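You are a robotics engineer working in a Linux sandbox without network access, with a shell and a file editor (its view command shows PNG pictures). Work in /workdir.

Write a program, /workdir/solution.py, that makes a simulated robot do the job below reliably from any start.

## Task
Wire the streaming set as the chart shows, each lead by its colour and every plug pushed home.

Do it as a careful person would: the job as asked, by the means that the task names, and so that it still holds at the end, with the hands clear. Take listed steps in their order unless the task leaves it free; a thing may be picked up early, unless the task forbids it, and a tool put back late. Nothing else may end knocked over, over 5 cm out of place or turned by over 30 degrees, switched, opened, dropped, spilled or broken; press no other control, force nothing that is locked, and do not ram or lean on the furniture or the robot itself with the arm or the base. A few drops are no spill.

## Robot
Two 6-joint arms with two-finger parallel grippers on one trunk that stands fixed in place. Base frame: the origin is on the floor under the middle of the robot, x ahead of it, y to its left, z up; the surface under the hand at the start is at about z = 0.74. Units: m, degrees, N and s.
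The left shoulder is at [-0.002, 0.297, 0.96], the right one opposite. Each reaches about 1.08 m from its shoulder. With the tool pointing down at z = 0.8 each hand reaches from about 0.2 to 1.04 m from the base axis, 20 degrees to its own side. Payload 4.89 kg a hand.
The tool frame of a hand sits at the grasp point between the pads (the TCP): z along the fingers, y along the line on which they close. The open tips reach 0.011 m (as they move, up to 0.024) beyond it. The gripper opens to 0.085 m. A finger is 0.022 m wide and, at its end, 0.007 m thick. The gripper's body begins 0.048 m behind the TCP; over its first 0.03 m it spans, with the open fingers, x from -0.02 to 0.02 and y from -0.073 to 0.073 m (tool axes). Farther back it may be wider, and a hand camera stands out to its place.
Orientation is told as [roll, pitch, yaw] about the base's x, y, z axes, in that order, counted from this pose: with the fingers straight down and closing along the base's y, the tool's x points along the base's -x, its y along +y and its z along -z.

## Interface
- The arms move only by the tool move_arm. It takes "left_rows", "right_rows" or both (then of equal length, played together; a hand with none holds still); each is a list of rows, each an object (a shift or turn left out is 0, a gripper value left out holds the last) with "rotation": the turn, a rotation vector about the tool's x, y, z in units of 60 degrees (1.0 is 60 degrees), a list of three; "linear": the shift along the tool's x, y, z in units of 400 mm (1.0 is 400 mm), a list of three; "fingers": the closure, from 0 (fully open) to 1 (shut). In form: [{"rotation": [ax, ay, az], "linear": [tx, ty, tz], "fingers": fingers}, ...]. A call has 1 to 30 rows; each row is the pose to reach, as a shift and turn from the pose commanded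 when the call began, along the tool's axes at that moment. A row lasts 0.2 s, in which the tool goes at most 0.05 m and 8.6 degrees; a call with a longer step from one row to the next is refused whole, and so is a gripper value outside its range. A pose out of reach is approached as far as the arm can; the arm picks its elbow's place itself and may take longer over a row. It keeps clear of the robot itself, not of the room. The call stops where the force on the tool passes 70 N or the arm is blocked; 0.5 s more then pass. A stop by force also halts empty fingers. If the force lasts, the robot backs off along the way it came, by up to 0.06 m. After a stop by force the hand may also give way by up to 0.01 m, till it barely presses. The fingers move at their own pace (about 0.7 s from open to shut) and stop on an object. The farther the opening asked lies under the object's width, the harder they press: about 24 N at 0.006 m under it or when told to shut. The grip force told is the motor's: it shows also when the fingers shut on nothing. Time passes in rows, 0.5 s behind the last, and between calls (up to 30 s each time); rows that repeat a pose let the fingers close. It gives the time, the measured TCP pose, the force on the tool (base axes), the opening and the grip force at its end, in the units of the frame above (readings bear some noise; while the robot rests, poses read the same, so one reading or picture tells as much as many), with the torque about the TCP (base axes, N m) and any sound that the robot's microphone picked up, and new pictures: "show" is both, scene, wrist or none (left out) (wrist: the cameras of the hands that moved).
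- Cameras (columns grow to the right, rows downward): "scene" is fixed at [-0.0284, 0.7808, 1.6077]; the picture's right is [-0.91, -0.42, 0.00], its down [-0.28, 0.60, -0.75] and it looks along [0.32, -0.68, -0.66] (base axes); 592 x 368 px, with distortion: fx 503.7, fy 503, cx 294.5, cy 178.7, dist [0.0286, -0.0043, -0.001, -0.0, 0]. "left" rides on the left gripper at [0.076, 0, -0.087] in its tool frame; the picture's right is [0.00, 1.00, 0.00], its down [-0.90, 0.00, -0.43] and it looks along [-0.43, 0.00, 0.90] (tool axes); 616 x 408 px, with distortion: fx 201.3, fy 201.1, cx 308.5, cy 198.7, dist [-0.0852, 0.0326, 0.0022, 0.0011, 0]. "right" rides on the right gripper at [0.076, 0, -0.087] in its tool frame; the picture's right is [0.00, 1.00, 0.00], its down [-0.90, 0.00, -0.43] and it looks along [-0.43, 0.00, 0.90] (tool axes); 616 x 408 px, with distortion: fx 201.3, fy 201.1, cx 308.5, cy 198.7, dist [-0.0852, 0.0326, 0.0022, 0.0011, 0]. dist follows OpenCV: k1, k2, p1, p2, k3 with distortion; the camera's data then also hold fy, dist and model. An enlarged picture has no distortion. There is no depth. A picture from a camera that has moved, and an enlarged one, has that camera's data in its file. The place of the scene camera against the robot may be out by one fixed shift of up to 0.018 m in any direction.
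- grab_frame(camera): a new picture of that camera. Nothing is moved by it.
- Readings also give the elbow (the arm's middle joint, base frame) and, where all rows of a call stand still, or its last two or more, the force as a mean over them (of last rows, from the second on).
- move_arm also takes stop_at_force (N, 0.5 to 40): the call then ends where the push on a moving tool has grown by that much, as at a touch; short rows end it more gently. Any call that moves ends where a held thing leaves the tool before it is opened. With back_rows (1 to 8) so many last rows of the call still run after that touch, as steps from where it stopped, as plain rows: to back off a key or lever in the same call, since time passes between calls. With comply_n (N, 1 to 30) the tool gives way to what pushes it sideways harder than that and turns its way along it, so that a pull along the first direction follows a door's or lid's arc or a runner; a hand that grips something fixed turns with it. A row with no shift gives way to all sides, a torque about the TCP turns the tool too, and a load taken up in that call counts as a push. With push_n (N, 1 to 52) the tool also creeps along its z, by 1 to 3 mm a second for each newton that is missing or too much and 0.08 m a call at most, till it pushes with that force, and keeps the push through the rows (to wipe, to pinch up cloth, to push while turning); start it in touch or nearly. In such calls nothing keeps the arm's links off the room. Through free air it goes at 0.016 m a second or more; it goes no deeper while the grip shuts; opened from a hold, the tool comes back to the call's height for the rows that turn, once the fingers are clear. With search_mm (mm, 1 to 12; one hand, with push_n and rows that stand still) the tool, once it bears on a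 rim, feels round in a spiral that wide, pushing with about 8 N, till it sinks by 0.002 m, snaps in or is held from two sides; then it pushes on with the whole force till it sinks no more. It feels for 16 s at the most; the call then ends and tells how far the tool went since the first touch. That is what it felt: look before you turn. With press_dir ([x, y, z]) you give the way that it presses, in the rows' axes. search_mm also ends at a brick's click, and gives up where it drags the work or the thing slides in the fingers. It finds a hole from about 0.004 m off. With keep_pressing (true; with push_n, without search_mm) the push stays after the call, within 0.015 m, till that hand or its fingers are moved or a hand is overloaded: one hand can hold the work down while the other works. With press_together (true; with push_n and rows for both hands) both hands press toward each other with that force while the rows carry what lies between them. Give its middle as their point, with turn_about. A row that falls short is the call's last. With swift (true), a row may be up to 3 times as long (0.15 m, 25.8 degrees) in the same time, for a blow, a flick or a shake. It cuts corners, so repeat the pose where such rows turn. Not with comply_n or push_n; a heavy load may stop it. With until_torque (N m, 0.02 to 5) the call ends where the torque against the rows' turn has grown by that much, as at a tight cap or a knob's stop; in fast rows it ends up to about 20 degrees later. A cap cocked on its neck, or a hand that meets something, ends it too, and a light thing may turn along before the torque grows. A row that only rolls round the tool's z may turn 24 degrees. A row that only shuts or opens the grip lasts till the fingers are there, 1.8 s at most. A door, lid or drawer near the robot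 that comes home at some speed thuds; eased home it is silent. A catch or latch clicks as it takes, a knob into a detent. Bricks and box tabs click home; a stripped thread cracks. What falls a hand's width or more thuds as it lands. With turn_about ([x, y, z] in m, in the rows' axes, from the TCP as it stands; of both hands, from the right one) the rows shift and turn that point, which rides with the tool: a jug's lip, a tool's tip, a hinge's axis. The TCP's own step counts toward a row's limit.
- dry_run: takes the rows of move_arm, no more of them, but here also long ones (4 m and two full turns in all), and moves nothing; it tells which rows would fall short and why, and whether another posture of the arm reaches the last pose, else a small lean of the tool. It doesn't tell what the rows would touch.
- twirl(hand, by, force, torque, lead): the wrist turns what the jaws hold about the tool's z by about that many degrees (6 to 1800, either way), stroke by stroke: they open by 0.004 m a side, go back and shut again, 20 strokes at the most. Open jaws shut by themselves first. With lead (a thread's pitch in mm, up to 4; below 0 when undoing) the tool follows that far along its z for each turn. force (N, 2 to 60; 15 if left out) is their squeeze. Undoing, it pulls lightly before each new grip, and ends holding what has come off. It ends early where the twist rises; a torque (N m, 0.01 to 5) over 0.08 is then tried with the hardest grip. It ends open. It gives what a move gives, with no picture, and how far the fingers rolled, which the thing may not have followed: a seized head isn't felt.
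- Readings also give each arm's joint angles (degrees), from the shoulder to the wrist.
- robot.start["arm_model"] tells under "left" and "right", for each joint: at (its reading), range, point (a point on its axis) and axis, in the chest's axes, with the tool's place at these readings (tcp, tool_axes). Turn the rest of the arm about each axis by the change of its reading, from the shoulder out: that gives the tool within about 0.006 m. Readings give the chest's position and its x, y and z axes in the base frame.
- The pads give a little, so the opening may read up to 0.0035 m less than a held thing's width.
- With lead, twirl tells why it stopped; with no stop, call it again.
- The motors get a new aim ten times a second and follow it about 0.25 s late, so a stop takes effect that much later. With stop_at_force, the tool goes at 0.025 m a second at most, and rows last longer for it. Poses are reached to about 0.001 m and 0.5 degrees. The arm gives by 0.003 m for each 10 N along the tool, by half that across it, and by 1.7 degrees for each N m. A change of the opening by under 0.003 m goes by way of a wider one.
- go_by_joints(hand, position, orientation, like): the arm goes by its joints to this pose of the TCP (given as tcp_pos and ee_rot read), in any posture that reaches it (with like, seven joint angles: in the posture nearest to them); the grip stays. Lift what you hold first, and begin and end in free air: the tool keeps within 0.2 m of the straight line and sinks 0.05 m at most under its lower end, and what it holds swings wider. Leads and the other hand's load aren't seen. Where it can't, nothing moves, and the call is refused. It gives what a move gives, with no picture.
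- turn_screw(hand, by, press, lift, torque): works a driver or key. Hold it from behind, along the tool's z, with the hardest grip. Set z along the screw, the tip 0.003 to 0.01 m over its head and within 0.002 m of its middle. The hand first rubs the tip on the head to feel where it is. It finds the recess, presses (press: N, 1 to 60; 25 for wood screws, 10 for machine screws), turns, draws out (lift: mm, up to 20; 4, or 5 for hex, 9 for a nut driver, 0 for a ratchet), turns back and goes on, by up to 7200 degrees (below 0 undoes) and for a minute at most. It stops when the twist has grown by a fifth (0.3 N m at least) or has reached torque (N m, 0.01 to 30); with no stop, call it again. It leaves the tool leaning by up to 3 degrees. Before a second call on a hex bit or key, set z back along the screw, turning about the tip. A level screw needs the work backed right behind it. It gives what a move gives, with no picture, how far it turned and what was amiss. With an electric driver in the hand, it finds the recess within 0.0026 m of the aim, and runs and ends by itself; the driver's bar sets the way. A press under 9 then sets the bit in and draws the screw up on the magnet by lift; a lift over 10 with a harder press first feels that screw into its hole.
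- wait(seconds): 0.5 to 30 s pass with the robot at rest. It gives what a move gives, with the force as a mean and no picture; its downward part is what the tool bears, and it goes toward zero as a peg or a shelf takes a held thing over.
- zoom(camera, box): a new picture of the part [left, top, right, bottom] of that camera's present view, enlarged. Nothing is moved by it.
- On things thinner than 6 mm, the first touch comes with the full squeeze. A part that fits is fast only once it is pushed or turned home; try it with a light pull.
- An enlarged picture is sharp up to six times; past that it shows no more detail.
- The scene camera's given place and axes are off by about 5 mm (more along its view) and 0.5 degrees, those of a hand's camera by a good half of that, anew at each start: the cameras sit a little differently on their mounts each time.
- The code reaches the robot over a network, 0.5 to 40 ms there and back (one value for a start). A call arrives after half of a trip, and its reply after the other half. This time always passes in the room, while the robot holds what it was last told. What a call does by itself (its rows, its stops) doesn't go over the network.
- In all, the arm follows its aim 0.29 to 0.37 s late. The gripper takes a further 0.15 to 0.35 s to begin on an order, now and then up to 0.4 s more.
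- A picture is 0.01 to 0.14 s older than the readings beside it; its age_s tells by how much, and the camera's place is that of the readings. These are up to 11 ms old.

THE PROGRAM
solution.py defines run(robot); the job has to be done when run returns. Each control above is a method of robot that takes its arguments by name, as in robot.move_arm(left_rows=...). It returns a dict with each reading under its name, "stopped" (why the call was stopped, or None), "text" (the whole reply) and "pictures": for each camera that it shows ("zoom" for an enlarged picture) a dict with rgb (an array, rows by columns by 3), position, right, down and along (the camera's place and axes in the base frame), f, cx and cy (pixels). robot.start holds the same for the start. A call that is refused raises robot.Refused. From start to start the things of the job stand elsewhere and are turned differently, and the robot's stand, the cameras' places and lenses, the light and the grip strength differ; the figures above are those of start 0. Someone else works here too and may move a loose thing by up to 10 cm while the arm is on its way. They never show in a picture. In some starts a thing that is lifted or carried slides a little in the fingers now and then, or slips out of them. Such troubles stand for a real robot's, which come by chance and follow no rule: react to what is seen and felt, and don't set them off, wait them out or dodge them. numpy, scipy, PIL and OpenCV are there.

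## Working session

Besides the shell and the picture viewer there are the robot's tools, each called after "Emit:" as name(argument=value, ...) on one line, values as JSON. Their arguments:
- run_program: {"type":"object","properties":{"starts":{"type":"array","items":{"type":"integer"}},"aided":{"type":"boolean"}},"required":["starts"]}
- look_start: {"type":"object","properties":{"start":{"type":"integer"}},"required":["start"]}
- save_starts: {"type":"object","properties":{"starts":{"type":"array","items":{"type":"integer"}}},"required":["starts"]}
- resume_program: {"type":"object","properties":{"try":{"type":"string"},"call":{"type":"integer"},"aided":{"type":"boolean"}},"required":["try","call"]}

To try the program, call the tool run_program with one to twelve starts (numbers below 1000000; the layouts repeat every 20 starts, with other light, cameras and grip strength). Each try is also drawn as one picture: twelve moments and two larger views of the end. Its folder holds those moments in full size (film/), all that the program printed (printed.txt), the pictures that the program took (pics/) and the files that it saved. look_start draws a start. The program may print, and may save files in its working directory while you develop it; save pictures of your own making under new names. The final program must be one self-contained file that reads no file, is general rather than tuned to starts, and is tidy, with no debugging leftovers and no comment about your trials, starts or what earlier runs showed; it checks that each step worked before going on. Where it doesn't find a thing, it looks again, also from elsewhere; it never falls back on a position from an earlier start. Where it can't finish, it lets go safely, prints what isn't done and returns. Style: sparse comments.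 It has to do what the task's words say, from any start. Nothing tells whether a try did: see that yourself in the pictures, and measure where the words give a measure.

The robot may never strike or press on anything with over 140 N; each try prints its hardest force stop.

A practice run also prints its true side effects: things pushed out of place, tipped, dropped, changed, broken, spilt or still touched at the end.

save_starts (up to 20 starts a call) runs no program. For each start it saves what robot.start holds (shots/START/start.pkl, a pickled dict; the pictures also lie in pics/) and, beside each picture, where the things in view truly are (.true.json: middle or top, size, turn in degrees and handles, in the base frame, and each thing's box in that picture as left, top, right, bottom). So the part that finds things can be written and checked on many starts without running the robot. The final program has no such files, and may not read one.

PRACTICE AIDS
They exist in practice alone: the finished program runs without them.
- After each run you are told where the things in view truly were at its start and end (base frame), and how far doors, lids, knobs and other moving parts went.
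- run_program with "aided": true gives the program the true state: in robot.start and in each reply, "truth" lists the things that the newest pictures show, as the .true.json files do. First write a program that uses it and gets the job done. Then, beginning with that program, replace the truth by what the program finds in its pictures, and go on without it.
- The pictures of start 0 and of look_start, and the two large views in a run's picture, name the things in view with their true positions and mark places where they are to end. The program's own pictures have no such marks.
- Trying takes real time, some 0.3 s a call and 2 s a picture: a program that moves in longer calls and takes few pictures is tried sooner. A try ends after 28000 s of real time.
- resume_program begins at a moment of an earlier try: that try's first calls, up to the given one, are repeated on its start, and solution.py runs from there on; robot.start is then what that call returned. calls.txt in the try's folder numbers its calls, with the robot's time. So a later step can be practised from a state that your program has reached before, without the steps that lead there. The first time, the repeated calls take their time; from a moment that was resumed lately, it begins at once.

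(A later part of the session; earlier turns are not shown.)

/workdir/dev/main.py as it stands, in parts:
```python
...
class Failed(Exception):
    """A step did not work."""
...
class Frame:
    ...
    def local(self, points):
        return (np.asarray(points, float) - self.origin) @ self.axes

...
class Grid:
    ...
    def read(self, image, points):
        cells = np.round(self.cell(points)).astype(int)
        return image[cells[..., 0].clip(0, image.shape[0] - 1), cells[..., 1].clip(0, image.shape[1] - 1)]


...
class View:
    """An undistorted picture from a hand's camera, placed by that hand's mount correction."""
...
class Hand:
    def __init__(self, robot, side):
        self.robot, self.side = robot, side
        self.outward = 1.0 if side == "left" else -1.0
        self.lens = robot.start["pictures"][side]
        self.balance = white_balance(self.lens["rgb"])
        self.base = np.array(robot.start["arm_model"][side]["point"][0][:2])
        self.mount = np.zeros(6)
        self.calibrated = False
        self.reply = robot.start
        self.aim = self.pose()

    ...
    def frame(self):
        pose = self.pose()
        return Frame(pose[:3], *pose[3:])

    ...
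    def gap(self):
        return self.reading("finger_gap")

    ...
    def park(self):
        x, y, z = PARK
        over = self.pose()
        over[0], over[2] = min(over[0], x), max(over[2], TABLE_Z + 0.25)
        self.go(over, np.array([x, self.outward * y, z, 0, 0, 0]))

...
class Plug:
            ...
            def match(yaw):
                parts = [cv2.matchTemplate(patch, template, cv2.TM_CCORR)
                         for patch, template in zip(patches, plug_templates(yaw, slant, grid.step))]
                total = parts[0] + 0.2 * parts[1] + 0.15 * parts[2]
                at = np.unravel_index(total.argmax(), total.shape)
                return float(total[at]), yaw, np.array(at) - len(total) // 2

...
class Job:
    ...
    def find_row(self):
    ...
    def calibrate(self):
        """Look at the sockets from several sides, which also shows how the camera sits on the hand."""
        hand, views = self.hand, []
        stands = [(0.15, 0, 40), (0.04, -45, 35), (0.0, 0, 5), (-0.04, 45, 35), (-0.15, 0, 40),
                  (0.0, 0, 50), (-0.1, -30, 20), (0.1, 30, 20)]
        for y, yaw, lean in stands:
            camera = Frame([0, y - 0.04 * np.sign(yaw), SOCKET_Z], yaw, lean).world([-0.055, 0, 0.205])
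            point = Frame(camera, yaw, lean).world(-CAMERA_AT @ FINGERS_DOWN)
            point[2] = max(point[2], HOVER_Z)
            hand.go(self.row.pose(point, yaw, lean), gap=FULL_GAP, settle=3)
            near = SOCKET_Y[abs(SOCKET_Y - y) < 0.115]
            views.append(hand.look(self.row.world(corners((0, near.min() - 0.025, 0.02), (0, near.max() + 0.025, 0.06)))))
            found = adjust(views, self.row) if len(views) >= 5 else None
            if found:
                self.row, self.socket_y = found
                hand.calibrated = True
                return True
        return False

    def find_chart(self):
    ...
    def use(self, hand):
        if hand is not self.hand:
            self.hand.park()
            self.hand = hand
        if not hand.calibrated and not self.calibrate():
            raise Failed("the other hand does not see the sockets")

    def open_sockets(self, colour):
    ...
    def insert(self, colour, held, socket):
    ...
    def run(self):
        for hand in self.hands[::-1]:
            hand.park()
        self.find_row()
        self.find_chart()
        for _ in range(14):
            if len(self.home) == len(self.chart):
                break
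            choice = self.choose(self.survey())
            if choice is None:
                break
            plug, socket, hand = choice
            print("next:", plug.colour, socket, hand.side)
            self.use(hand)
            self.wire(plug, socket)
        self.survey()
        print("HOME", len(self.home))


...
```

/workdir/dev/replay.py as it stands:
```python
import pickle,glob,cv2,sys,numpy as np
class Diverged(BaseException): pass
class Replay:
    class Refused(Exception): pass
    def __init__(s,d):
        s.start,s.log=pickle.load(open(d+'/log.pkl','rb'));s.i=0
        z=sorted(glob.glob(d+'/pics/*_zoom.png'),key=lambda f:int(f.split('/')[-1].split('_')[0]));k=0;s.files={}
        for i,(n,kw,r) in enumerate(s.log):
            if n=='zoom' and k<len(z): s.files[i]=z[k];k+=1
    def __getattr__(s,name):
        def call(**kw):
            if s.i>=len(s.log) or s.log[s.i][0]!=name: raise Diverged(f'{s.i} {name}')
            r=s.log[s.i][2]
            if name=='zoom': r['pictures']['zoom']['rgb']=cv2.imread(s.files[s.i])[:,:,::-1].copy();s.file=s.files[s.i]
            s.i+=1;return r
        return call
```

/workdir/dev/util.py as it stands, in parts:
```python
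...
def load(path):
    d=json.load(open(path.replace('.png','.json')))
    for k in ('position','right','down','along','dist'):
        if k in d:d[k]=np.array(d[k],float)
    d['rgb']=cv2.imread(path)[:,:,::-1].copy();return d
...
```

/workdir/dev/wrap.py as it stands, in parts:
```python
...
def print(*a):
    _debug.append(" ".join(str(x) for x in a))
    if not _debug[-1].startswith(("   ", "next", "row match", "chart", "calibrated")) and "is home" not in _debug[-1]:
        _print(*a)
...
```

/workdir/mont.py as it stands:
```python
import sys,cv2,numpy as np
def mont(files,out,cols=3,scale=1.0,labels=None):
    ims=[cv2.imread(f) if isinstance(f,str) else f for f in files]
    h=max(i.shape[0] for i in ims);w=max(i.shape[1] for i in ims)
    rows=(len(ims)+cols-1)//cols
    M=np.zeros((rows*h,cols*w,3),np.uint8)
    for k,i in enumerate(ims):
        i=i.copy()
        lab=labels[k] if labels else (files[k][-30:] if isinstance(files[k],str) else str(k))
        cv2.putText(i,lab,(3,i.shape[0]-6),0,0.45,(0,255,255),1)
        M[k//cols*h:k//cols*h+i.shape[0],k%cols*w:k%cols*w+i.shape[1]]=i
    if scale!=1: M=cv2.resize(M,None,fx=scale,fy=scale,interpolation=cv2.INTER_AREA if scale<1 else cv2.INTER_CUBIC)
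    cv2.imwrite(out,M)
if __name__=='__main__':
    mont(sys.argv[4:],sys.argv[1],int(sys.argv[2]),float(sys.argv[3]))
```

```bash
cd /workdir && cat > dev/held.py <<'EOF'
import sys,re,pickle,glob,numpy as np,cv2
sys.path.insert(0,'dev');sys.path.insert(0,'.')
import main as M
from replay import *
def collect(d):
    """held views with truth"""
    R=Replay(d);dbg=open(d+'/debug.txt').read().splitlines()
    out=[];mount={};last=None;colour=None
    for l in dbg:
        m=re.match(r'calibrated (\w+) \d+ [\d.]+ \[(.*?)\]',l)
        if m: mount[m[1]]=np.array(m[2].split(),float)
        m=re.match(r'next: (\w+)',l)
        if m: colour=m[1]
        m=re.match(r'   \[zoom (\d+) call (\d+)',l)
        if m: last=int(m[2])-1
        m=re.match(r'   held \[(.*?)\]',l)
        if m:
            n,kw,r=R.log[last];side=kw['camera']
            h=M.Hand(R,side);h.mount=mount[side];h.reply=R.log[last-1][2]
            p=dict(r['pictures']['zoom']);p['rgb']=cv2.imread(R.files[last])[:,:,::-1].copy()
            g=h.frame();tr=[t for t in r.get('truth',[]) if t['name']==colour+' plug']
            t=min([g.local(t.get('middle',t.get('centre'))) for t in tr],key=np.linalg.norm)-[0.01,0,0] if tr else None
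            out.append(dict(view=M.View(p,h),grip=g,colour=colour,expected=np.array(m[1].split(),float),truth=t,file=R.files[last],line=l,gap=h.gap()))
    return out
if __name__=='__main__':
    np.set_printoptions(suppress=True,precision=1,linewidth=200)
    for d in sys.argv[1:]:
        for o in collect(d):
            print(o['file'],o['colour'],o['expected']*1000,o['truth']*1000 if o['truth'] is not None else None,o['line'][-50:])
EOF
python3 - <<'EOF'
import pickle
s,l=pickle.load(open('/workdir/runs/008_start2/log.pkl','rb'))
for n,kw,r in l[30:40]:
    print(n,list(r.keys())[-5:],r.get('truth',[])[:2])
EOF
python3 dev/held.py runs/008_start2 runs/008_start6
```

```text
move_arm ["left joints allow a turn about the tool's z of", 'chest position', 'chest axes', 'truth', 'pictures'] [{'name': 'red lead', 'centre': [0.432, -0.026, 0.743], 'corners': [[0.43, -0.201, 0.748], [0.43, -0.201, 0.748], [0.433, 0.149, 0.748], [0.433, 0.149, 0.748]], 'top_z': 0.748}, {'name': 'red plug', 'centre': [0.434, 0.183, 0.748], 'size': [0.016, 0.016, 0.072], 'yaw': -144.0, 'tilt': 90, 'foot_top_z': [0.74, 0.756]}]
move_arm ["left joints allow a turn about the tool's z of", 'chest position', 'chest axes', 'truth', 'pictures'] [{'name': 'red lead', 'centre': [0.432, -0.026, 0.743], 'corners': [[0.43, -0.201, 0.748], [0.43, -0.201, 0.748], [0.433, 0.149, 0.748], [0.433, 0.149, 0.748]], 'top_z': 0.748}, {'name': 'red plug', 'centre': [0.434, 0.183, 0.748], 'size': [0.016, 0.016, 0.072], 'yaw': 151.0, 'tilt': 90, 'foot_top_z': [0.74, 0.756]}]
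move_arm ['chest position', 'chest axes', 'heard', 'truth', 'pictures'] [{'name': 'red lead', 'centre': [0.432, -0.026, 0.743], 'corners': [[0.43, -0.201, 0.748], [0.43, -0.201, 0.748], [0.433, 0.149, 0.748], [0.433, 0.149, 0.748]], 'top_z': 0.748}, {'name': 'red plug', 'centre': [0.434, 0.183, 0.748], 'size': [0.016, 0.016, 0.072], 'yaw': 137.0, 'tilt': 90, 'foot_top_z': [0.74, 0.756]}]
move_arm ["left joints allow a turn about the tool's z of", 'chest position', 'chest axes', 'truth', 'pictures'] [{'name': 'red lead', 'centre': [0.432, -0.026, 0.743], 'corners': [[0.43, -0.201, 0.748], [0.43, -0.201, 0.748], [0.433, 0.149, 0.748], [0.433, 0.149, 0.748]], 'top_z': 0.748}, {'name': 'red plug', 'centre': [0.434, 0.183, 0.748], 'size': [0.016, 0.016, 0.072], 'yaw': 137.0, 'tilt': 90, 'foot_top_z': [0.74, 0.756]}]
move_arm ["left joints allow a turn about the tool's z of", 'chest position', 'chest axes', 'truth', 'pictures'] [{'name': 'red lead', 'centre': [0.432, -0.026, 0.743], 'corners': [[0.43, -0.201, 0.748], [0.43, -0.201, 0.748], [0.433, 0.149, 0.748], [0.433, 0.149, 0.748]], 'top_z': 0.748}, {'name': 'red plug', 'centre': [0.434, 0.183, 0.748], 'size': [0.016, 0.016, 0.072], 'yaw': 137.0, 'tilt': 90, 'foot_top_z': [0.74, 0.756]}]
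move_arm ["left joints allow a turn about the tool's z of", 'chest position', 'chest axes', 'truth', 'pictures'] [{'name': 'red lead', 'centre': [0.432, -0.026, 0.743], 'corners': [[0.43, -0.201, 0.748], [0.43, -0.201, 0.748], [0.433, 0.149, 0.748], [0.433, 0.149, 0.748]], 'top_z': 0.748}, {'name': 'red plug', 'centre': [0.434, 0.183, 0.748], 'size': [0.016, 0.016, 0.072], 'yaw': 137.0, 'tilt': 90, 'foot_top_z': [0.74, 0.756]}]
move_arm ["left joints allow a turn about the tool's z of", 'chest position', 'chest axes', 'truth', 'pictures'] [{'name': 'red lead', 'centre': [0.432, -0.026, 0.743], 'corners': [[0.43, -0.201, 0.748], [0.43, -0.201, 0.748], [0.433, 0.149, 0.748], [0.433, 0.149, 0.748]], 'top_z': 0.748}, {'name': 'red plug', 'centre': [0.434, 0.183, 0.748], 'size': [0.016, 0.016, 0.072], 'yaw': 137.0, 'tilt': 90, 'foot_top_z': [0.74, 0.756]}]
zoom ['stopped', 'text', '1.90 times; it has an f, cx and cy of its own', 'truth', 'pictures'] [{'name': 'red lead', 'centre': [0.432, -0.026, 0.743], 'corners': [[0.43, -0.201, 0.748], [0.43, -0.201, 0.748], [0.433, 0.149, 0.748], [0.433, 0.149, 0.748]], 'top_z': 0.748}, {'name': 'red plug', 'centre': [0.434, 0.183, 0.748], 'size': [0.016, 0.016, 0.072], 'yaw': 137.0, 'tilt': 90, 'foot_top_z': [0.74, 0.756]}]
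zoom ['stopped', 'text', '1.91 times; it has an f, cx and cy of its own', 'truth', 'pictures'] [{'name': 'red lead', 'centre': [0.432, -0.026, 0.743], 'corners': [[0.43, -0.201, 0.748], [0.43, -0.201, 0.748], [0.433, 0.149, 0.748], [0.433, 0.149, 0.748]], 'top_z': 0.748}, {'name': 'red plug', 'centre': [0.434, 0.183, 0.748], 'size': [0.016, 0.016, 0.072], 'yaw': 137.0, 'tilt': 90, 'foot_top_z': [0.74, 0.756]}]
move_arm ["left joints allow a turn about the tool's z of", 'chest position', 'chest axes', 'truth', 'pictures'] [{'name': 'red lead', 'centre': [0.432, -0.026, 0.743], 'corners': [[0.43, -0.201, 0.748], [0.43, -0.201, 0.748], [0.433, 0.149, 0.748], [0.433, 0.149, 0.748]], 'top_z': 0.748}, {'name': 'red plug', 'centre': [0.434, 0.183, 0.748], 'size': [0.016, 0.016, 0.072], 'yaw': 137.0, 'tilt': 90, 'foot_top_z': [0.74, 0.756]}]
runs/008_start2/pics/035_zoom.png blue [  3.9   0.  -18.7] [  3.   -0.4 -18.8] ray([ 0.00580538,  0.        , -0.01872599]), 0.0)
runs/008_start2/pics/059_zoom.png blue [  2.8   0.  -18.1] [  2.1   0.3 -17. ] ray([ 0.00183383,  0.        , -0.01814195]), 0.0)
runs/008_start2/pics/081_zoom.png red [  2.   0. -18.] [  2.6  -0.5 -17.2] ray([ 0.00876553,  0.        , -0.01803014]), 0.0)
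runs/008_start2/pics/107_zoom.png red [  3.6   0.  -17.5] [  2.5   0.4 -17.1] ray([ 0.00938049,  0.        , -0.01753199]), 0.0)
runs/008_start2/pics/131_zoom.png red [  4.8   0.  -20.8] [  3.5  -0.3 -20.6] ray([ 0.00319852,  0.        , -0.02076122]), 0.0)
runs/008_start2/pics/151_zoom.png yellow [  4.5   0.  -19.5] [  3.1  -0.  -18.5] ray([ 0.00294582,  0.        , -0.01949943]), 0.0)
runs/008_start2/pics/171_zoom.png yellow [  4.4   0.  -21. ] [  4.3  -0.3 -20.1] ray([ 0.00432466,  0.        , -0.02101185]), 0.0)
runs/008_start2/pics/191_zoom.png green [  1.6   0.  -21.2] [  1.1   0.3 -21. ] ray([ 0.001966  ,  0.        , -0.02123967]), 0.0)
runs/008_start2/pics/211_zoom.png green [  1.5   0.  -19.7] [  0.4  -0.3 -19.6] ray([ 0.0003531 ,  0.        , -0.01972839]), 0.0)
runs/008_start6/pics/035_zoom.png blue [  2.8   0.  -25.8] [  3.   -1.3 -25.9] ray([ 0.00251069,  0.        , -0.02580055]), 0.0)
runs/008_start6/pics/057_zoom.png blue [  3.1   0.  -18.5] [  2.4  -0.1 -18.1] ray([ 0.00249837,  0.        , -0.01854238]), 0.0)
runs/008_start6/pics/079_zoom.png red [  3.1   0.  -18.3] [  2.2   0.4 -17.2] ray([ 0.00313625,  0.        , -0.01825241]), 0.0)
runs/008_start6/pics/101_zoom.png red [  2.6   0.  -18.8] [ -1.1  -0.3 -18.5] ray([ 0.00206632,  0.        , -0.01884705]), 0.0)
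runs/008_start6/pics/122_zoom.png yellow [  3.5   0.  -21. ] [  2.2  -0.  -20.4] ray([ 0.00250089,  0.        , -0.02104723]), 0.0)
runs/008_start6/pics/142_zoom.png yellow [  2.7   0.  -18.5] [  1.3  -0.3 -17.6] ray([ 0.00133194,  0.        , -0.01853333]), 0.0)
runs/008_start6/pics/163_zoom.png green [  2.2   0.  -18.7] [  1.8   0.7 -18.4] ray([ 0.00158937,  0.        , -0.01873613]), 0.0)
runs/008_start6/pics/183_zoom.png green [  2.    0.  -18.1] [  2.    0.4 -16.7] ray([ 0.00589506,  0.        , -0.01813407]), 0.0)
```

```bash
cd /workdir && python3 mont.py v/a.png 3 0.8 runs/008_start2/pics/{035,059,081,107,151,191}_zoom.png runs/008_start6/pics/{035,101,183}_zoom.png
```

```text
(no output)
```

View /workdir/v/a.png

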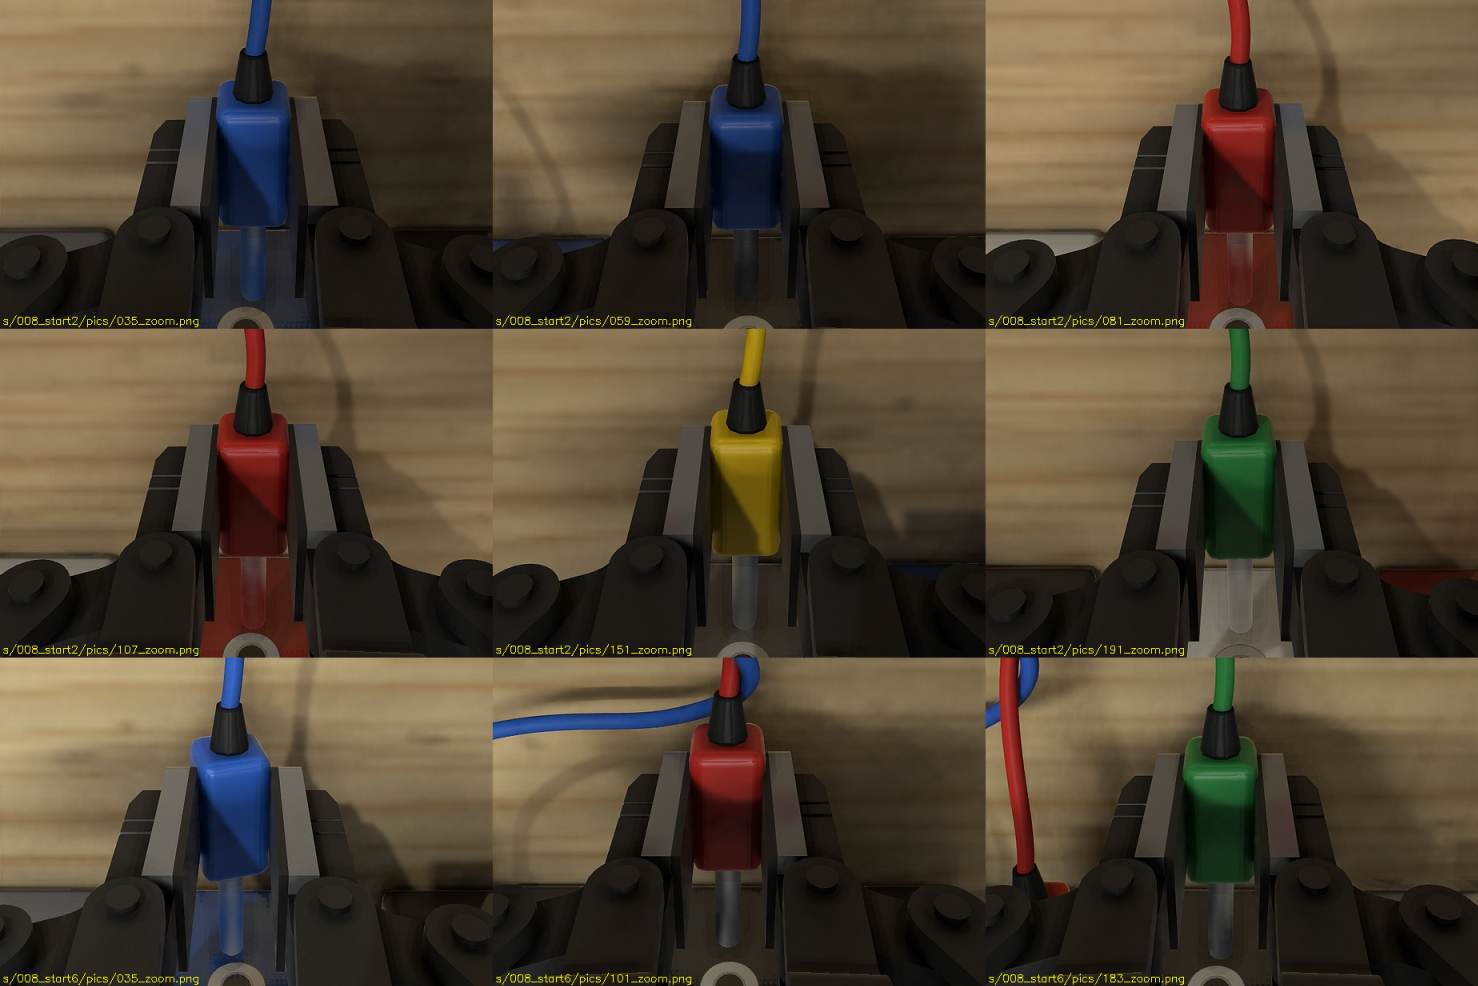

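```bash
cd /workdir && python3 - <<'EOF'
s=open('dev/main.py').read()
s=s.replace('''        self.calibrated = False
''','''        self.row = self.socket_y = None
''')
s=s.replace('''                self.row, self.socket_y = found
                hand.calibrated = True
''','''                self.row, self.socket_y = hand.row, hand.socket_y = found
''')
s=s.replace('''        if not hand.calibrated and not self.calibrate():
            raise Failed("the other hand does not see the sockets")
''','''        if hand.row:
            self.row, self.socket_y = hand.row, hand.socket_y
''')
s=s.replace('''        for hand in self.hands[::-1]:
            hand.park()
        self.find_row()
        self.find_chart()
''','''        self.hands[1].park()
        self.hands[0].park()
        self.hand = self.hands[1]
        self.find_row()
        self.use(self.hands[0])
        self.calibrate()
        self.find_chart()
''')
open('dev/main.py','w').write(s)
EOF
cat dev/main.py dev/wrap.py > solution.py
```

```text
(no output)
```

Emit:
run_program(starts=[1,3,4,5,7,8,9,10,11,12], aided=true)

```text
start 1: the program ran to its end; ended at 288 s after 194 calls; force stops 0; side effects: none; picture: runs/009_start1/film.png
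truly, at the start (base frame, m): red lead middle [0.392, -0.119, 0.743]; red plug middle [0.419, 0.082, 0.748], turned 88.0 degrees; red plug middle [0.367, -0.32, 0.748], turned 83.0 degrees; green lead middle [0.297, 0.09, 0.743]; green plug middle [0.284, 0.299, 0.748], turned 107.0 degrees; green plug middle [0.311, -0.118, 0.748], turned 116.0 degrees; blue lead middle [0.391, -0.012, 0.744]; blue plug middle [0.384, 0.197, 0.748], turned 94.0 degrees; blue plug middle [0.41, -0.219, 0.748], turned 98.0 degrees; yellow lead middle [0.27, -0.108, 0.743]; yellow plug middle [0.308, 0.097, 0.748], turned 76.0 degrees; yellow plug middle [0.233, -0.314, 0.748], turned 109.0 degrees; keycap box middle [0.495, -0.385, 0.748], turned -90.0 degrees; silver knob middle [0.525, 0.34, 0.748], turned -90.0 degrees; leaflet middle [0.694, 0.5, 0.873], turned -90.0 degrees; yellow keycap middle [0.47, 0.315, 0.746], turned -90.0 degrees
truly, at the end (base frame, m): red lead middle [0.381, 0.076, 0.761]; red plug middle [0.463, 0.213, 0.78], turned 95.0 degrees; red plug middle [0.463, 0.008, 0.78], turned -160.0 degrees; green lead middle [0.338, 0.067, 0.753]; green plug middle [0.464, 0.133, 0.78], turned 74.0 degrees; green plug middle [0.43, 0.031, 0.748], turned -171.0 degrees; blue lead middle [0.378, -0.064, 0.779]; blue plug middle [0.464, -0.084, 0.78], turned 45.0 degrees; blue plug middle [0.464, -0.163, 0.78], turned -81.0 degrees; yellow lead middle [0.377, -0.11, 0.762]; yellow plug middle [0.463, -0.038, 0.78], turned -141.0 degrees; yellow plug middle [0.463, -0.243, 0.78], turned 88.0 degrees
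truly, parts that move: blue mailer left inner wall turns from 90 (shut) to 0 (open) degrees: -0 at the start, -0 to -0 on the way, -0 at the end; blue mailer left wall top turns from 90 (shut) to 0 (open) degrees: -0 at the start, -0 to -0 on the way, -0 at the end; blue mailer left back ear turns from 90 (shut) to 0 (open) degrees: 0 at the start, 0 to 0 on the way, 0 at the end; blue mailer left outer wall turns from 90 (shut) to 0 (open) degrees: -0 at the start, -0 to -0 on the way, -0 at the end; blue mailer left front ear turns from 90 (shut) to 0 (open) degrees: -0 at the start, -0 to -0 on the way, -0 at the end
green plug: the fingers missed the plug
green plug: the pin did not enter
HOME 7

start 3: the program ran to its end; ended at 448 s after 292 calls; force stops 0; side effects: none; picture: runs/009_start3/film.png
truly, at the start (base frame, m): red lead middle [0.319, -0.157, 0.743]; red plug middle [0.345, 0.05, 0.748], turned 112.0 degrees; red plug middle [0.292, -0.365, 0.748], turned 101.0 degrees; green lead middle [0.223, -0.056, 0.743]; green plug middle [0.22, -0.265, 0.748], turned 106.0 degrees; blue lead middle [0.403, -0.159, 0.743]; blue plug middle [0.43, 0.048, 0.748], turned 90.0 degrees; blue plug middle [0.375, -0.366, 0.748], turned 116.0 degrees; yellow lead middle [0.352, -0.035, 0.743]; yellow plug middle [0.345, 0.174, 0.748], turned 92.0 degrees; yellow plug middle [0.358, -0.244, 0.748], turned 123.0 degrees; silver knob middle [0.525, 0.29, 0.748], turned -90.0 degrees; keycap box middle [0.495, -0.435, 0.748], turned -90.0 degrees; leaflet middle [0.694, 0.45, 0.873], turned -90.0 degrees; leaflet middle [0.754, -0.66, 0.873], turned -90.0 degrees; yellow keycap middle [0.47, 0.265, 0.746], turned -90.0 degrees
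truly, at the end (base frame, m): red lead middle [0.327, 0.064, 0.751]; red plug middle [0.464, 0.163, 0.78], turned -165.0 degrees; red plug middle [0.384, -0.041, 0.769], turned -47.0 degrees; green lead middle [0.348, 0.036, 0.761]; green plug middle [0.463, 0.083, 0.78], turned 69.0 degrees; green plug middle [0.464, 0.004, 0.78], turned 147.0 degrees; blue lead middle [0.408, -0.111, 0.781]; blue plug middle [0.464, -0.134, 0.78], turned -92.0 degrees; blue plug middle [0.464, -0.213, 0.78], turned -69.0 degrees; yellow lead middle [0.409, -0.144, 0.776]; yellow plug middle [0.464, -0.088, 0.78], turned 119.0 degrees; yellow plug middle [0.464, -0.293, 0.78], turned 86.0 degrees
truly, parts that move: blue mailer left inner wall turns from 90 (shut) to 0 (open) degrees: -0 at the start, -0 to -0 on the way, -0 at the end; blue mailer left wall top turns from 90 (shut) to 0 (open) degrees: -0 at the start, -0 to -0 on the way, -0 at the end; blue mailer left back ear turns from 90 (shut) to 0 (open) degrees: 0 at the start, 0 to 0 on the way, 0 at the end; blue mailer left outer wall turns from 90 (shut) to 0 (open) degrees: -0 at the start, -0 to -0 on the way, -0 at the end; blue mailer left lid wing turns from 90 (shut) to 0 (open) degrees: 0 at the start, 0 to 0 on the way, 0 at the end
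yellow plug: the fingers met something
yellow plug: the plug sits askew
red plug: the pin did not enter
red plug: the plug did not snap in
red plug: the plug did not snap in
red plug: the pin did not enter
red plug: the plug did not snap in
HOME 7

start 4: the program ran to its end; ended at 292 s after 200 calls; force stops 0; side effects: none; picture: runs/009_start4/film.png
truly, at the start (base frame, m): red lead middle [0.354, -0.116, 0.743]; red plug middle [0.332, 0.091, 0.748], turned 124.0 degrees; red plug middle [0.377, -0.324, 0.748], turned 113.0 degrees; green lead middle [0.273, 0.086, 0.743]; green plug middle [0.291, 0.294, 0.748], turned 97.0 degrees; green plug middle [0.257, -0.122, 0.748], turned 105.0 degrees; blue lead middle [0.366, 0.034, 0.743]; blue plug middle [0.344, 0.241, 0.748], turned 102.0 degrees; blue plug middle [0.388, -0.174, 0.748], turned 128.0 degrees; yellow lead middle [0.274, -0.119, 0.743]; yellow plug middle [0.282, 0.089, 0.748], turned 98.0 degrees; yellow plug middle [0.265, -0.328, 0.748], turned 114.0 degrees; keycap box middle [0.495, -0.385, 0.748], turned -90.0 degrees; silver knob middle [0.525, 0.34, 0.748], turned -90.0 degrees; yellow keycap middle [0.47, 0.315, 0.746], turned -90.0 degrees; blue keycap middle [0.42, 0.315, 0.746], turned -90.0 degrees
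truly, at the end (base frame, m): red lead middle [0.362, 0.101, 0.759]; red plug middle [0.464, 0.213, 0.78], turned 93.0 degrees; red plug middle [0.464, 0.008, 0.78], turned -177.0 degrees; green lead middle [0.348, 0.088, 0.761]; green plug middle [0.464, 0.133, 0.78], turned 28.0 degrees; green plug middle [0.464, 0.054, 0.78], turned -97.0 degrees; blue lead middle [0.382, -0.07, 0.769]; blue plug middle [0.464, -0.084, 0.78], turned -115.0 degrees; blue plug middle [0.464, -0.163, 0.78], turned 91.0 degrees; yellow lead middle [0.359, -0.145, 0.765]; yellow plug middle [0.464, -0.038, 0.78], turned -8.0 degrees; yellow plug middle [0.464, -0.243, 0.78], turned 178.0 degrees
truly, parts that move: blue mailer left inner wall turns from 90 (shut) to 0 (open) degrees: -0 at the start, -0 to -0 on the way, -0 at the end; blue mailer left wall top turns from 90 (shut) to 0 (open) degrees: -0 at the start, -0 to -0 on the way, -0 at the end; blue mailer left back ear turns from 90 (shut) to 0 (open) degrees: 0 at the start, 0 to 0 on the way, 0 at the end; blue mailer left outer wall turns from 90 (shut) to 0 (open) degrees: -0 at the start, -0 to -0 on the way, -0 at the end; blue mailer left front ear turns from 90 (shut) to 0 (open) degrees: -0 at the start, -0 to -0 on the way, -0 at the end
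blue plug: the plug did not snap in
HOME 8

start 5: the program ran to its end; ended at 271 s after 183 calls; force stops 0; side effects: none; picture: runs/009_start5/film.png
truly, at the start (base frame, m): red lead middle [0.395, 0.048, 0.743]; red plug middle [0.398, 0.257, 0.748], turned 117.0 degrees; red plug middle [0.391, -0.161, 0.748], turned 106.0 degrees; green lead middle [0.293, 0.074, 0.743]; green plug middle [0.293, 0.283, 0.748], turned 100.0 degrees; green plug middle [0.293, -0.135, 0.748], turned 107.0 degrees; blue lead middle [0.439, 0.059, 0.743]; blue plug middle [0.45, 0.267, 0.748], turned 93.0 degrees; blue plug middle [0.429, -0.15, 0.748], turned 119.0 degrees; yellow lead middle [0.466, -0.041, 0.743]; yellow plug middle [0.462, 0.168, 0.748], turned 97.0 degrees; yellow plug middle [0.471, -0.25, 0.748], turned 119.0 degrees; keycap box middle [0.545, -0.335, 0.748], turned -90.0 degrees; silver knob middle [0.575, 0.39, 0.748], turned -90.0 degrees; leaflet middle [0.744, 0.55, 0.873], turned -90.0 degrees; blue mailer left inner wall middle [0.391, -0.368, 0.741], turned to -0.0 degrees (shut 90.0, open 0.0)
truly, at the end (base frame, m): red lead middle [0.414, 0.146, 0.76]; red plug middle [0.513, 0.263, 0.78], turned -109.0 degrees; red plug middle [0.514, 0.058, 0.78], turned 163.0 degrees; green lead middle [0.397, 0.137, 0.761]; green plug middle [0.513, 0.183, 0.78], turned -75.0 degrees; green plug middle [0.513, 0.104, 0.78], turned 124.0 degrees; blue lead middle [0.427, -0.021, 0.77]; blue plug middle [0.514, -0.034, 0.78], turned 75.0 degrees; blue plug middle [0.514, -0.113, 0.78], turned 159.0 degrees; yellow lead middle [0.435, -0.051, 0.774]; yellow plug middle [0.514, 0.012, 0.78], turned 46.0 degrees; yellow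 plug middle [0.514, -0.193, 0.78], turned 122.0 degrees
truly, parts that move: blue mailer left inner wall turns from 90 (shut) to 0 (open) degrees: -0 at the start, -0 to -0 on the way, -0 at the end; blue mailer left wall top turns from 90 (shut) to 0 (open) degrees: -0 at the start, -0 to -0 on the way, -0 at the end; blue mailer left back ear turns from 90 (shut) to 0 (open) degrees: 0 at the start, 0 to 0 on the way, 0 at the end; blue mailer left outer wall turns from 90 (shut) to 0 (open) degrees: -0 at the start, -0 to -0 on the way, -0 at the end; blue mailer left front ear turns from 90 (shut) to 0 (open) degrees: -0 at the start, -0 to -0 on the way, -0 at the end
HOME 8

start 7: the program ran to its end; ended at 331 s after 237 calls; force stops 7, the hardest at 109 N; side effects: red lead is still touched; picture: runs/009_start7/film.png
truly, at the start (base frame, m): red lead middle [0.435, -0.153, 0.743]; red plug middle [0.438, 0.056, 0.748], turned 117.0 degrees; red plug middle [0.432, -0.362, 0.748], turned 106.0 degrees; green lead middle [0.237, -0.135, 0.743]; green plug middle [0.249, -0.343, 0.748], turned 110.0 degrees; blue lead middle [0.37, -0.092, 0.743]; blue plug middle [0.349, 0.116, 0.748], turned 102.0 degrees; blue plug middle [0.391, -0.3, 0.748], turned 128.0 degrees; yellow lead middle [0.332, -0.191, 0.743]; yellow plug middle [0.315, 0.018, 0.748], turned 100.0 degrees; yellow plug middle [0.35, -0.399, 0.748], turned 122.0 degrees; keycap box middle [0.495, -0.485, 0.748], turned -90.0 degrees; blue mailer left lid wing middle [0.498, -0.6, 0.741], turned to 0.0 degrees (shut 90.0, open 0.0); leaflet middle [0.754, -0.71, 0.873], turned -90.0 degrees; yellow keycap middle [0.47, 0.215, 0.746], turned -90.0 degrees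; blue mailer left back ear middle [0.419, -0.591, 0.741], turned to 0.0 degrees (shut 90.0, open 0.0)
truly, at the end (base frame, m): red lead middle [0.401, -0.024, 0.84]; red plug middle [0.463, 0.113, 0.78], turned -87.0 degrees; red plug middle [0.463, -0.092, 0.78], turned 92.0 degrees; green lead middle [0.237, -0.135, 0.743]; green plug middle [0.224, 0.074, 0.748], turned 104.0 degrees; green plug middle [0.249, -0.343, 0.748], turned 110.0 degrees; blue lead middle [0.355, -0.136, 0.751]; blue plug middle [0.349, 0.067, 0.748], turned -175.0 degrees; blue plug middle [0.464, -0.263, 0.78], turned 131.0 degrees; yellow lead middle [0.33, -0.26, 0.752]; yellow plug middle [0.402, -0.13, 0.748], turned 18.0 degrees; yellow plug middle [0.464, -0.343, 0.78], turned 53.0 degrees; purple keycap middle [0.37, 0.215, 0.746], turned -90.0 degrees; blue keycap middle [0.42, 0.215, 0.746], turned -90.0 degrees; yellow keycap middle [0.47, 0.215, 0.746], turned -90.0 degrees; keycap box middle [0.495, -0.485, 0.748], turned -90.0 degrees
truly, parts that move: blue mailer left lid wing turns from 90 (shut) to 0 (open) degrees: 0 at the start, 0 to 0 on the way, 0 at the end; blue mailer left back ear turns from 90 (shut) to 0 (open) degrees: 0 at the start, 0 to 0 on the way, 0 at the end; blue mailer left inner wall turns from 90 (shut) to 0 (open) degrees: -0 at the start, -0 to -0 on the way, -0 at the end; blue mailer left wall top turns from 90 (shut) to 0 (open) degrees: -0 at the start, -0 to -0 on the way, -0 at the end; blue mailer left outer wall turns from 90 (shut) to 0 (open) degrees: -0 at the start, -0 to -0 on the way, -0 at the end
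blue plug: the fingers met something
blue plug: the fingers met something
blue plug: the fingers met something
blue plug: the fingers met something
yellow plug: the plug slipped
yellow plug: the plug did not snap in
yellow plug: no way to the plug
yellow plug: no way to the plug
yellow plug: the plug did not snap in
yellow plug: the pin did not enter
HOME 4

start 8: the program ran to its end; ended at 359 s after 238 calls; force stops 0; side effects: none; picture: runs/009_start8/film.png
truly, at the start (base frame, m): red lead middle [0.34, -0.144, 0.743]; red plug middle [0.345, 0.065, 0.748], turned 117.0 degrees; red plug middle [0.335, -0.353, 0.748], turned 105.0 degrees; green lead middle [0.254, -0.196, 0.744]; green plug middle [0.235, 0.01, 0.748], turned 101.0 degrees; green plug middle [0.246, -0.405, 0.748], turned 21.0 degrees; blue lead middle [0.398, -0.173, 0.743]; blue plug middle [0.39, 0.036, 0.748], turned 98.0 degrees; blue plug middle [0.408, -0.382, 0.748], turned 124.0 degrees; yellow lead middle [0.264, -0.063, 0.744]; yellow plug middle [0.263, 0.145, 0.748], turned 108.0 degrees; yellow plug middle [0.265, -0.273, 0.748], turned 89.0 degrees; keycap box middle [0.495, -0.485, 0.748], turned -90.0 degrees; blue mailer left lid wing middle [0.498, -0.6, 0.741], turned to 0.0 degrees (shut 90.0, open 0.0); blue mailer left back ear middle [0.419, -0.591, 0.741], turned to 0.0 degrees (shut 90.0, open 0.0); blue mailer left inner wall middle [0.341, -0.518, 0.741], turned to -0.0 degrees (shut 90.0, open 0.0)
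truly, at the end (base frame, m): red lead middle [0.362, 0.002, 0.759]; red plug middle [0.463, 0.113, 0.78], turned -29.0 degrees; red plug middle [0.464, -0.092, 0.78], turned 152.0 degrees; green lead middle [0.296, -0.095, 0.744]; green plug middle [0.401, 0.066, 0.748], turned 25.0 degrees; green plug middle [0.263, -0.299, 0.748], turned 112.0 degrees; blue lead middle [0.38, -0.17, 0.771]; blue plug middle [0.464, -0.184, 0.78], turned -98.0 degrees; blue plug middle [0.463, -0.263, 0.78], turned 137.0 degrees; yellow lead middle [0.32, -0.232, 0.754]; yellow plug middle [0.266, -0.037, 0.748], turned 91.0 degrees; yellow plug middle [0.464, -0.343, 0.78], turned 104.0 degrees
truly, parts that move: blue mailer left lid wing turns from 90 (shut) to 0 (open) degrees: 0 at the start, 0 to 0 on the way, 0 at the end; blue mailer left back ear turns from 90 (shut) to 0 (open) degrees: 0 at the start, 0 to 0 on the way, 0 at the end; blue mailer left inner wall turns from 90 (shut) to 0 (open) degrees: -0 at the start, -0 to -0 on the way, -0 at the end; blue mailer left wall top turns from 90 (shut) to 0 (open) degrees: -0 at the start, -0 to -0 on the way, -0 at the end; blue mailer left outer wall turns from 90 (shut) to 0 (open) degrees: -0 at the start, -0 to -0 on the way, -0 at the end; blue mailer left front ear turns from 90 (shut) to 0 (open) degrees: -0 at the start, -0 to -0 on the way, -0 at the end
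red plug: the pin did not enter
yellow plug: the fingers met something
yellow plug: the fingers met something
yellow plug: the fingers met something
yellow plug: the fingers met something
yellow plug: the fingers met something
yellow plug: the fingers met something
yellow plug: the fingers met something
green plug: the pin did not enter
HOME 5

start 9: the program ran to its end; ended at 303 s after 195 calls; force stops 0; side effects: none; picture: runs/009_start9/film.png
truly, at the start (base frame, m): red lead middle [0.337, -0.156, 0.743]; red plug middle [0.371, 0.05, 0.748], turned 117.0 degrees; red plug middle [0.336, -0.364, 0.748], turned 110.0 degrees; green lead middle [0.233, -0.043, 0.743]; green plug middle [0.233, 0.166, 0.748], turned 100.0 degrees; green plug middle [0.234, -0.252, 0.748], turned 107.0 degrees; blue lead middle [0.395, -0.029, 0.743]; blue plug middle [0.405, 0.179, 0.748], turned 96.0 degrees; blue plug middle [0.386, -0.238, 0.748], turned 122.0 degrees; yellow lead middle [0.307, 0.009, 0.743]; yellow plug middle [0.32, 0.218, 0.748], turned 144.0 degrees; yellow plug middle [0.302, -0.2, 0.748], turned 107.0 degrees; silver knob middle [0.525, 0.29, 0.748], turned -90.0 degrees; yellow keycap middle [0.47, 0.265, 0.746], turned -90.0 degrees; keycap box middle [0.495, -0.435, 0.748], turned -90.0 degrees; blue keycap middle [0.42, 0.265, 0.746], turned -90.0 degrees
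truly, at the end (base frame, m): red lead middle [0.36, 0.053, 0.759]; red plug middle [0.464, 0.163, 0.78], turned 113.0 degrees; red plug middle [0.464, -0.042, 0.78], turned -161.0 degrees; green lead middle [0.347, 0.039, 0.76]; green plug middle [0.463, 0.083, 0.78], turned 43.0 degrees; green plug middle [0.463, 0.004, 0.78], turned -2.0 degrees; blue lead middle [0.351, -0.16, 0.76]; blue plug middle [0.463, -0.134, 0.78], turned -95.0 degrees; blue plug middle [0.464, -0.213, 0.78], turned 78.0 degrees; yellow lead middle [0.359, -0.196, 0.765]; yellow plug middle [0.464, -0.088, 0.78], turned 68.0 degrees; yellow plug middle [0.464, -0.293, 0.78], turned 106.0 degrees
truly, parts that move: blue mailer left inner wall turns from 90 (shut) to 0 (open) degrees: -0 at the start, -0 to -0 on the way, -0 at the end; blue mailer left wall top turns from 90 (shut) to 0 (open) degrees: -0 at the start, -0 to -0 on the way, -0 at the end; blue mailer left back ear turns from 90 (shut) to 0 (open) degrees: 0 at the start, 0 to 0 on the way, 0 at the end; blue mailer left outer wall turns from 90 (shut) to 0 (open) degrees: -0 at the start, -0 to -0 on the way, -0 at the end; blue mailer left front ear turns from 90 (shut) to 0 (open) degrees: -0 at the start, -0 to -0 on the way, -0 at the end
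red plug: the fingers met something
HOME 8

start 10: the program ran to its end; ended at 432 s after 308 calls; force stops 0; side effects: none; picture: runs/009_start10/film.png
truly, at the start (base frame, m): red lead middle [0.437, -0.076, 0.743]; red plug middle [0.437, 0.133, 0.748], turned 118.0 degrees; red plug middle [0.437, -0.285, 0.748], turned 107.0 degrees; green lead middle [0.352, 0.03, 0.743]; green plug middle [0.356, 0.239, 0.748], turned 55.0 degrees; green plug middle [0.328, -0.177, 0.748], turned 107.0 degrees; blue lead middle [0.519, -0.047, 0.743]; blue plug middle [0.534, 0.161, 0.748], turned 92.0 degrees; blue plug middle [0.504, -0.256, 0.748], turned 118.0 degrees; yellow lead middle [0.364, -0.115, 0.743]; yellow plug middle [0.337, 0.092, 0.748], turned 104.0 degrees; yellow plug middle [0.373, -0.324, 0.748], turned -120.0 degrees; blue keycap middle [0.52, 0.265, 0.746], turned -90.0 degrees; yellow keycap middle [0.57, 0.265, 0.746], turned -90.0 degrees; purple keycap middle [0.47, 0.265, 0.746], turned -90.0 degrees; orange keycap middle [0.52, 0.315, 0.746], turned -90.0 degrees
truly, at the end (base frame, m): red lead middle [0.465, 0.046, 0.757]; red plug middle [0.564, 0.163, 0.78], turned 150.0 degrees; red plug middle [0.564, -0.042, 0.78], turned 57.0 degrees; green lead middle [0.406, -0.022, 0.753]; green plug middle [0.564, 0.083, 0.78], turned -25.0 degrees; green plug middle [0.331, -0.208, 0.748], turned -5.0 degrees; blue lead middle [0.479, -0.124, 0.76]; blue plug middle [0.564, -0.134, 0.78], turned 126.0 degrees; blue plug middle [0.564, -0.213, 0.78], turned -70.0 degrees; yellow lead middle [0.431, -0.209, 0.753]; yellow plug middle [0.498, -0.079, 0.763], turned 175.0 degrees; yellow plug middle [0.564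, -0.293, 0.78], turned 1.0 degrees
truly, parts that move: blue mailer left inner wall turns from 90 (shut) to 0 (open) degrees: -0 at the start, -0 to -0 on the way, -0 at the end; blue mailer left wall top turns from 90 (shut) to 0 (open) degrees: -0 at the start, -0 to -0 on the way, -0 at the end; blue mailer left back ear turns from 90 (shut) to 0 (open) degrees: 0 at the start, 0 to 0 on the way, 0 at the end; blue mailer left outer wall turns from 90 (shut) to 0 (open) degrees: -0 at the start, -0 to -0 on the way, -0 at the end; blue mailer left front ear turns from 90 (shut) to 0 (open) degrees: -0 at the start, -0 to -0 on the way, -0 at the end
yellow plug: the plug did not snap in
yellow plug: the pin did not enter
yellow plug: the plug did not snap in
yellow plug: the plug did not snap in
yellow plug: the pin did not enter
yellow plug: the pin did not enter
yellow plug: the plug did not snap in
yellow plug: the pin did not enter
HOME 6

start 11: the program ran to its end; ended at 267 s after 177 calls; force stops 0; side effects: none; picture: runs/009_start11/film.png
truly, at the start (base frame, m): red lead middle [0.401, -0.01, 0.743]; red plug middle [0.4, 0.199, 0.748], turned 119.0 degrees; red plug middle [0.403, -0.219, 0.748], turned 107.0 degrees; green lead middle [0.311, 0.064, 0.744]; green plug middle [0.296, 0.273, 0.748], turned 148.0 degrees; green plug middle [0.331, -0.145, 0.748], turned 95.0 degrees; blue lead middle [0.471, -0.09, 0.743]; blue plug middle [0.463, 0.119, 0.748], turned 98.0 degrees; blue plug middle [0.48, -0.299, 0.748], turned 124.0 degrees; yellow lead middle [0.322, -0.077, 0.743]; yellow plug middle [0.344, 0.131, 0.748], turned 85.0 degrees; yellow plug middle [0.3, -0.285, 0.748], turned -175.0 degrees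; keycap box middle [0.545, -0.385, 0.748], turned -90.0 degrees; silver knob middle [0.575, 0.34, 0.748], turned -90.0 degrees; yellow keycap middle [0.52, 0.315, 0.746], turned -90.0 degrees; red keycap middle [0.52, 0.365, 0.746], turned -90.0 degrees
truly, at the end (base frame, m): red lead middle [0.412, 0.102, 0.758]; red plug middle [0.514, 0.213, 0.78], turned 84.0 degrees; red plug middle [0.514, 0.008, 0.78], turned -9.0 degrees; green lead middle [0.398, 0.088, 0.761]; green plug middle [0.514, 0.133, 0.78], turned 54.0 degrees; green plug middle [0.514, 0.054, 0.78], turned 171.0 degrees; blue lead middle [0.433, -0.07, 0.769]; blue plug middle [0.514, -0.084, 0.78], turned -89.0 degrees; blue plug middle [0.514, -0.163, 0.78], turned -87.0 degrees; yellow lead middle [0.409, -0.145, 0.764]; yellow plug middle [0.514, -0.038, 0.78], turned 57.0 degrees; yellow plug middle [0.514, -0.243, 0.78], turned -144.0 degrees
truly, parts that move: blue mailer left inner wall turns from 90 (shut) to 0 (open) degrees: -0 at the start, -0 to -0 on the way, -0 at the end; blue mailer left wall top turns from 90 (shut) to 0 (open) degrees: -0 at the start, -0 to -0 on the way, -0 at the end; blue mailer left back ear turns from 90 (shut) to 0 (open) degrees: 0 at the start, 0 to 0 on the way, 0 at the end; blue mailer left outer wall turns from 90 (shut) to 0 (open) degrees: -0 at the start, -0 to -0 on the way, -0 at the end; blue mailer left front ear turns from 90 (shut) to 0 (open) degrees: -0 at the start, -0 to -0 on the way, -0 at the end
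HOME 8

start 12: the program ran to its end; ended at 392 s after 272 calls; force stops 0; side effects: none; picture: runs/009_start12/film.png
truly, at the start (base frame, m): red lead middle [0.537, -0.039, 0.743]; red plug middle [0.535, 0.17, 0.748], turned 119.0 degrees; red plug middle [0.539, -0.248, 0.748], turned 107.0 degrees; green lead middle [0.349, -0.067, 0.743]; green plug middle [0.34, 0.142, 0.748], turned 103.0 degrees; green plug middle [0.359, -0.276, 0.748], turned 109.0 degrees; blue lead middle [0.468, -0.113, 0.743]; blue plug middle [0.464, 0.096, 0.748], turned 97.0 degrees; blue plug middle [0.473, -0.322, 0.748], turned 123.0 degrees; yellow lead middle [0.421, -0.092, 0.743]; yellow plug middle [0.415, 0.117, 0.748], turned 97.0 degrees; yellow plug middle [0.426, -0.301, 0.748], turned 119.0 degrees; keycap box middle [0.595, -0.435, 0.748], turned -90.0 degrees; yellow keycap middle [0.57, 0.265, 0.746], turned -90.0 degrees; blue keycap middle [0.52, 0.265, 0.746], turned -90.0 degrees; silver knob middle [0.625, 0.29, 0.748], turned -90.0 degrees
truly, at the end (base frame, m): red lead middle [0.492, 0.018, 0.777]; red plug middle [0.564, 0.163, 0.78], turned 93.0 degrees; red plug middle [0.563, -0.042, 0.78], turned -87.0 degrees; green lead middle [0.466, 0.005, 0.786]; green plug middle [0.564, 0.083, 0.78], turned -58.0 degrees; green plug middle [0.564, 0.004, 0.78], turned 36.0 degrees; blue lead middle [0.451, -0.179, 0.759]; blue plug middle [0.564, -0.134, 0.78], turned -97.0 degrees; blue plug middle [0.564, -0.213, 0.78], turned -37.0 degrees; yellow lead middle [0.443, -0.189, 0.759]; yellow plug middle [0.52, -0.069, 0.755], turned -21.0 degrees; yellow plug middle [0.564, -0.293, 0.78], turned -51.0 degrees
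truly, parts that move: blue mailer left inner wall turns from 90 (shut) to 0 (open) degrees: -0 at the start, -0 to -0 on the way, -0 at the end; blue mailer left wall top turns from 90 (shut) to 0 (open) degrees: -0 at the start, -0 to -0 on the way, -0 at the end; blue mailer left back ear turns from 90 (shut) to 0 (open) degrees: 0 at the start, 0 to 0 on the way, 0 at the end; blue mailer left outer wall turns from 90 (shut) to 0 (open) degrees: -0 at the start, -0 to -0 on the way, -0 at the end; blue mailer left front ear turns from 90 (shut) to 0 (open) degrees: -0 at the start, -0 to -0 on the way, -0 at the end
red plug: the pin did not enter
red plug: the pin did not enter
red plug: the pin did not enter
yellow plug: the pin did not enter
yellow plug: the pin did not enter
yellow plug: the plug is not seen in the fingers
HOME 7
```

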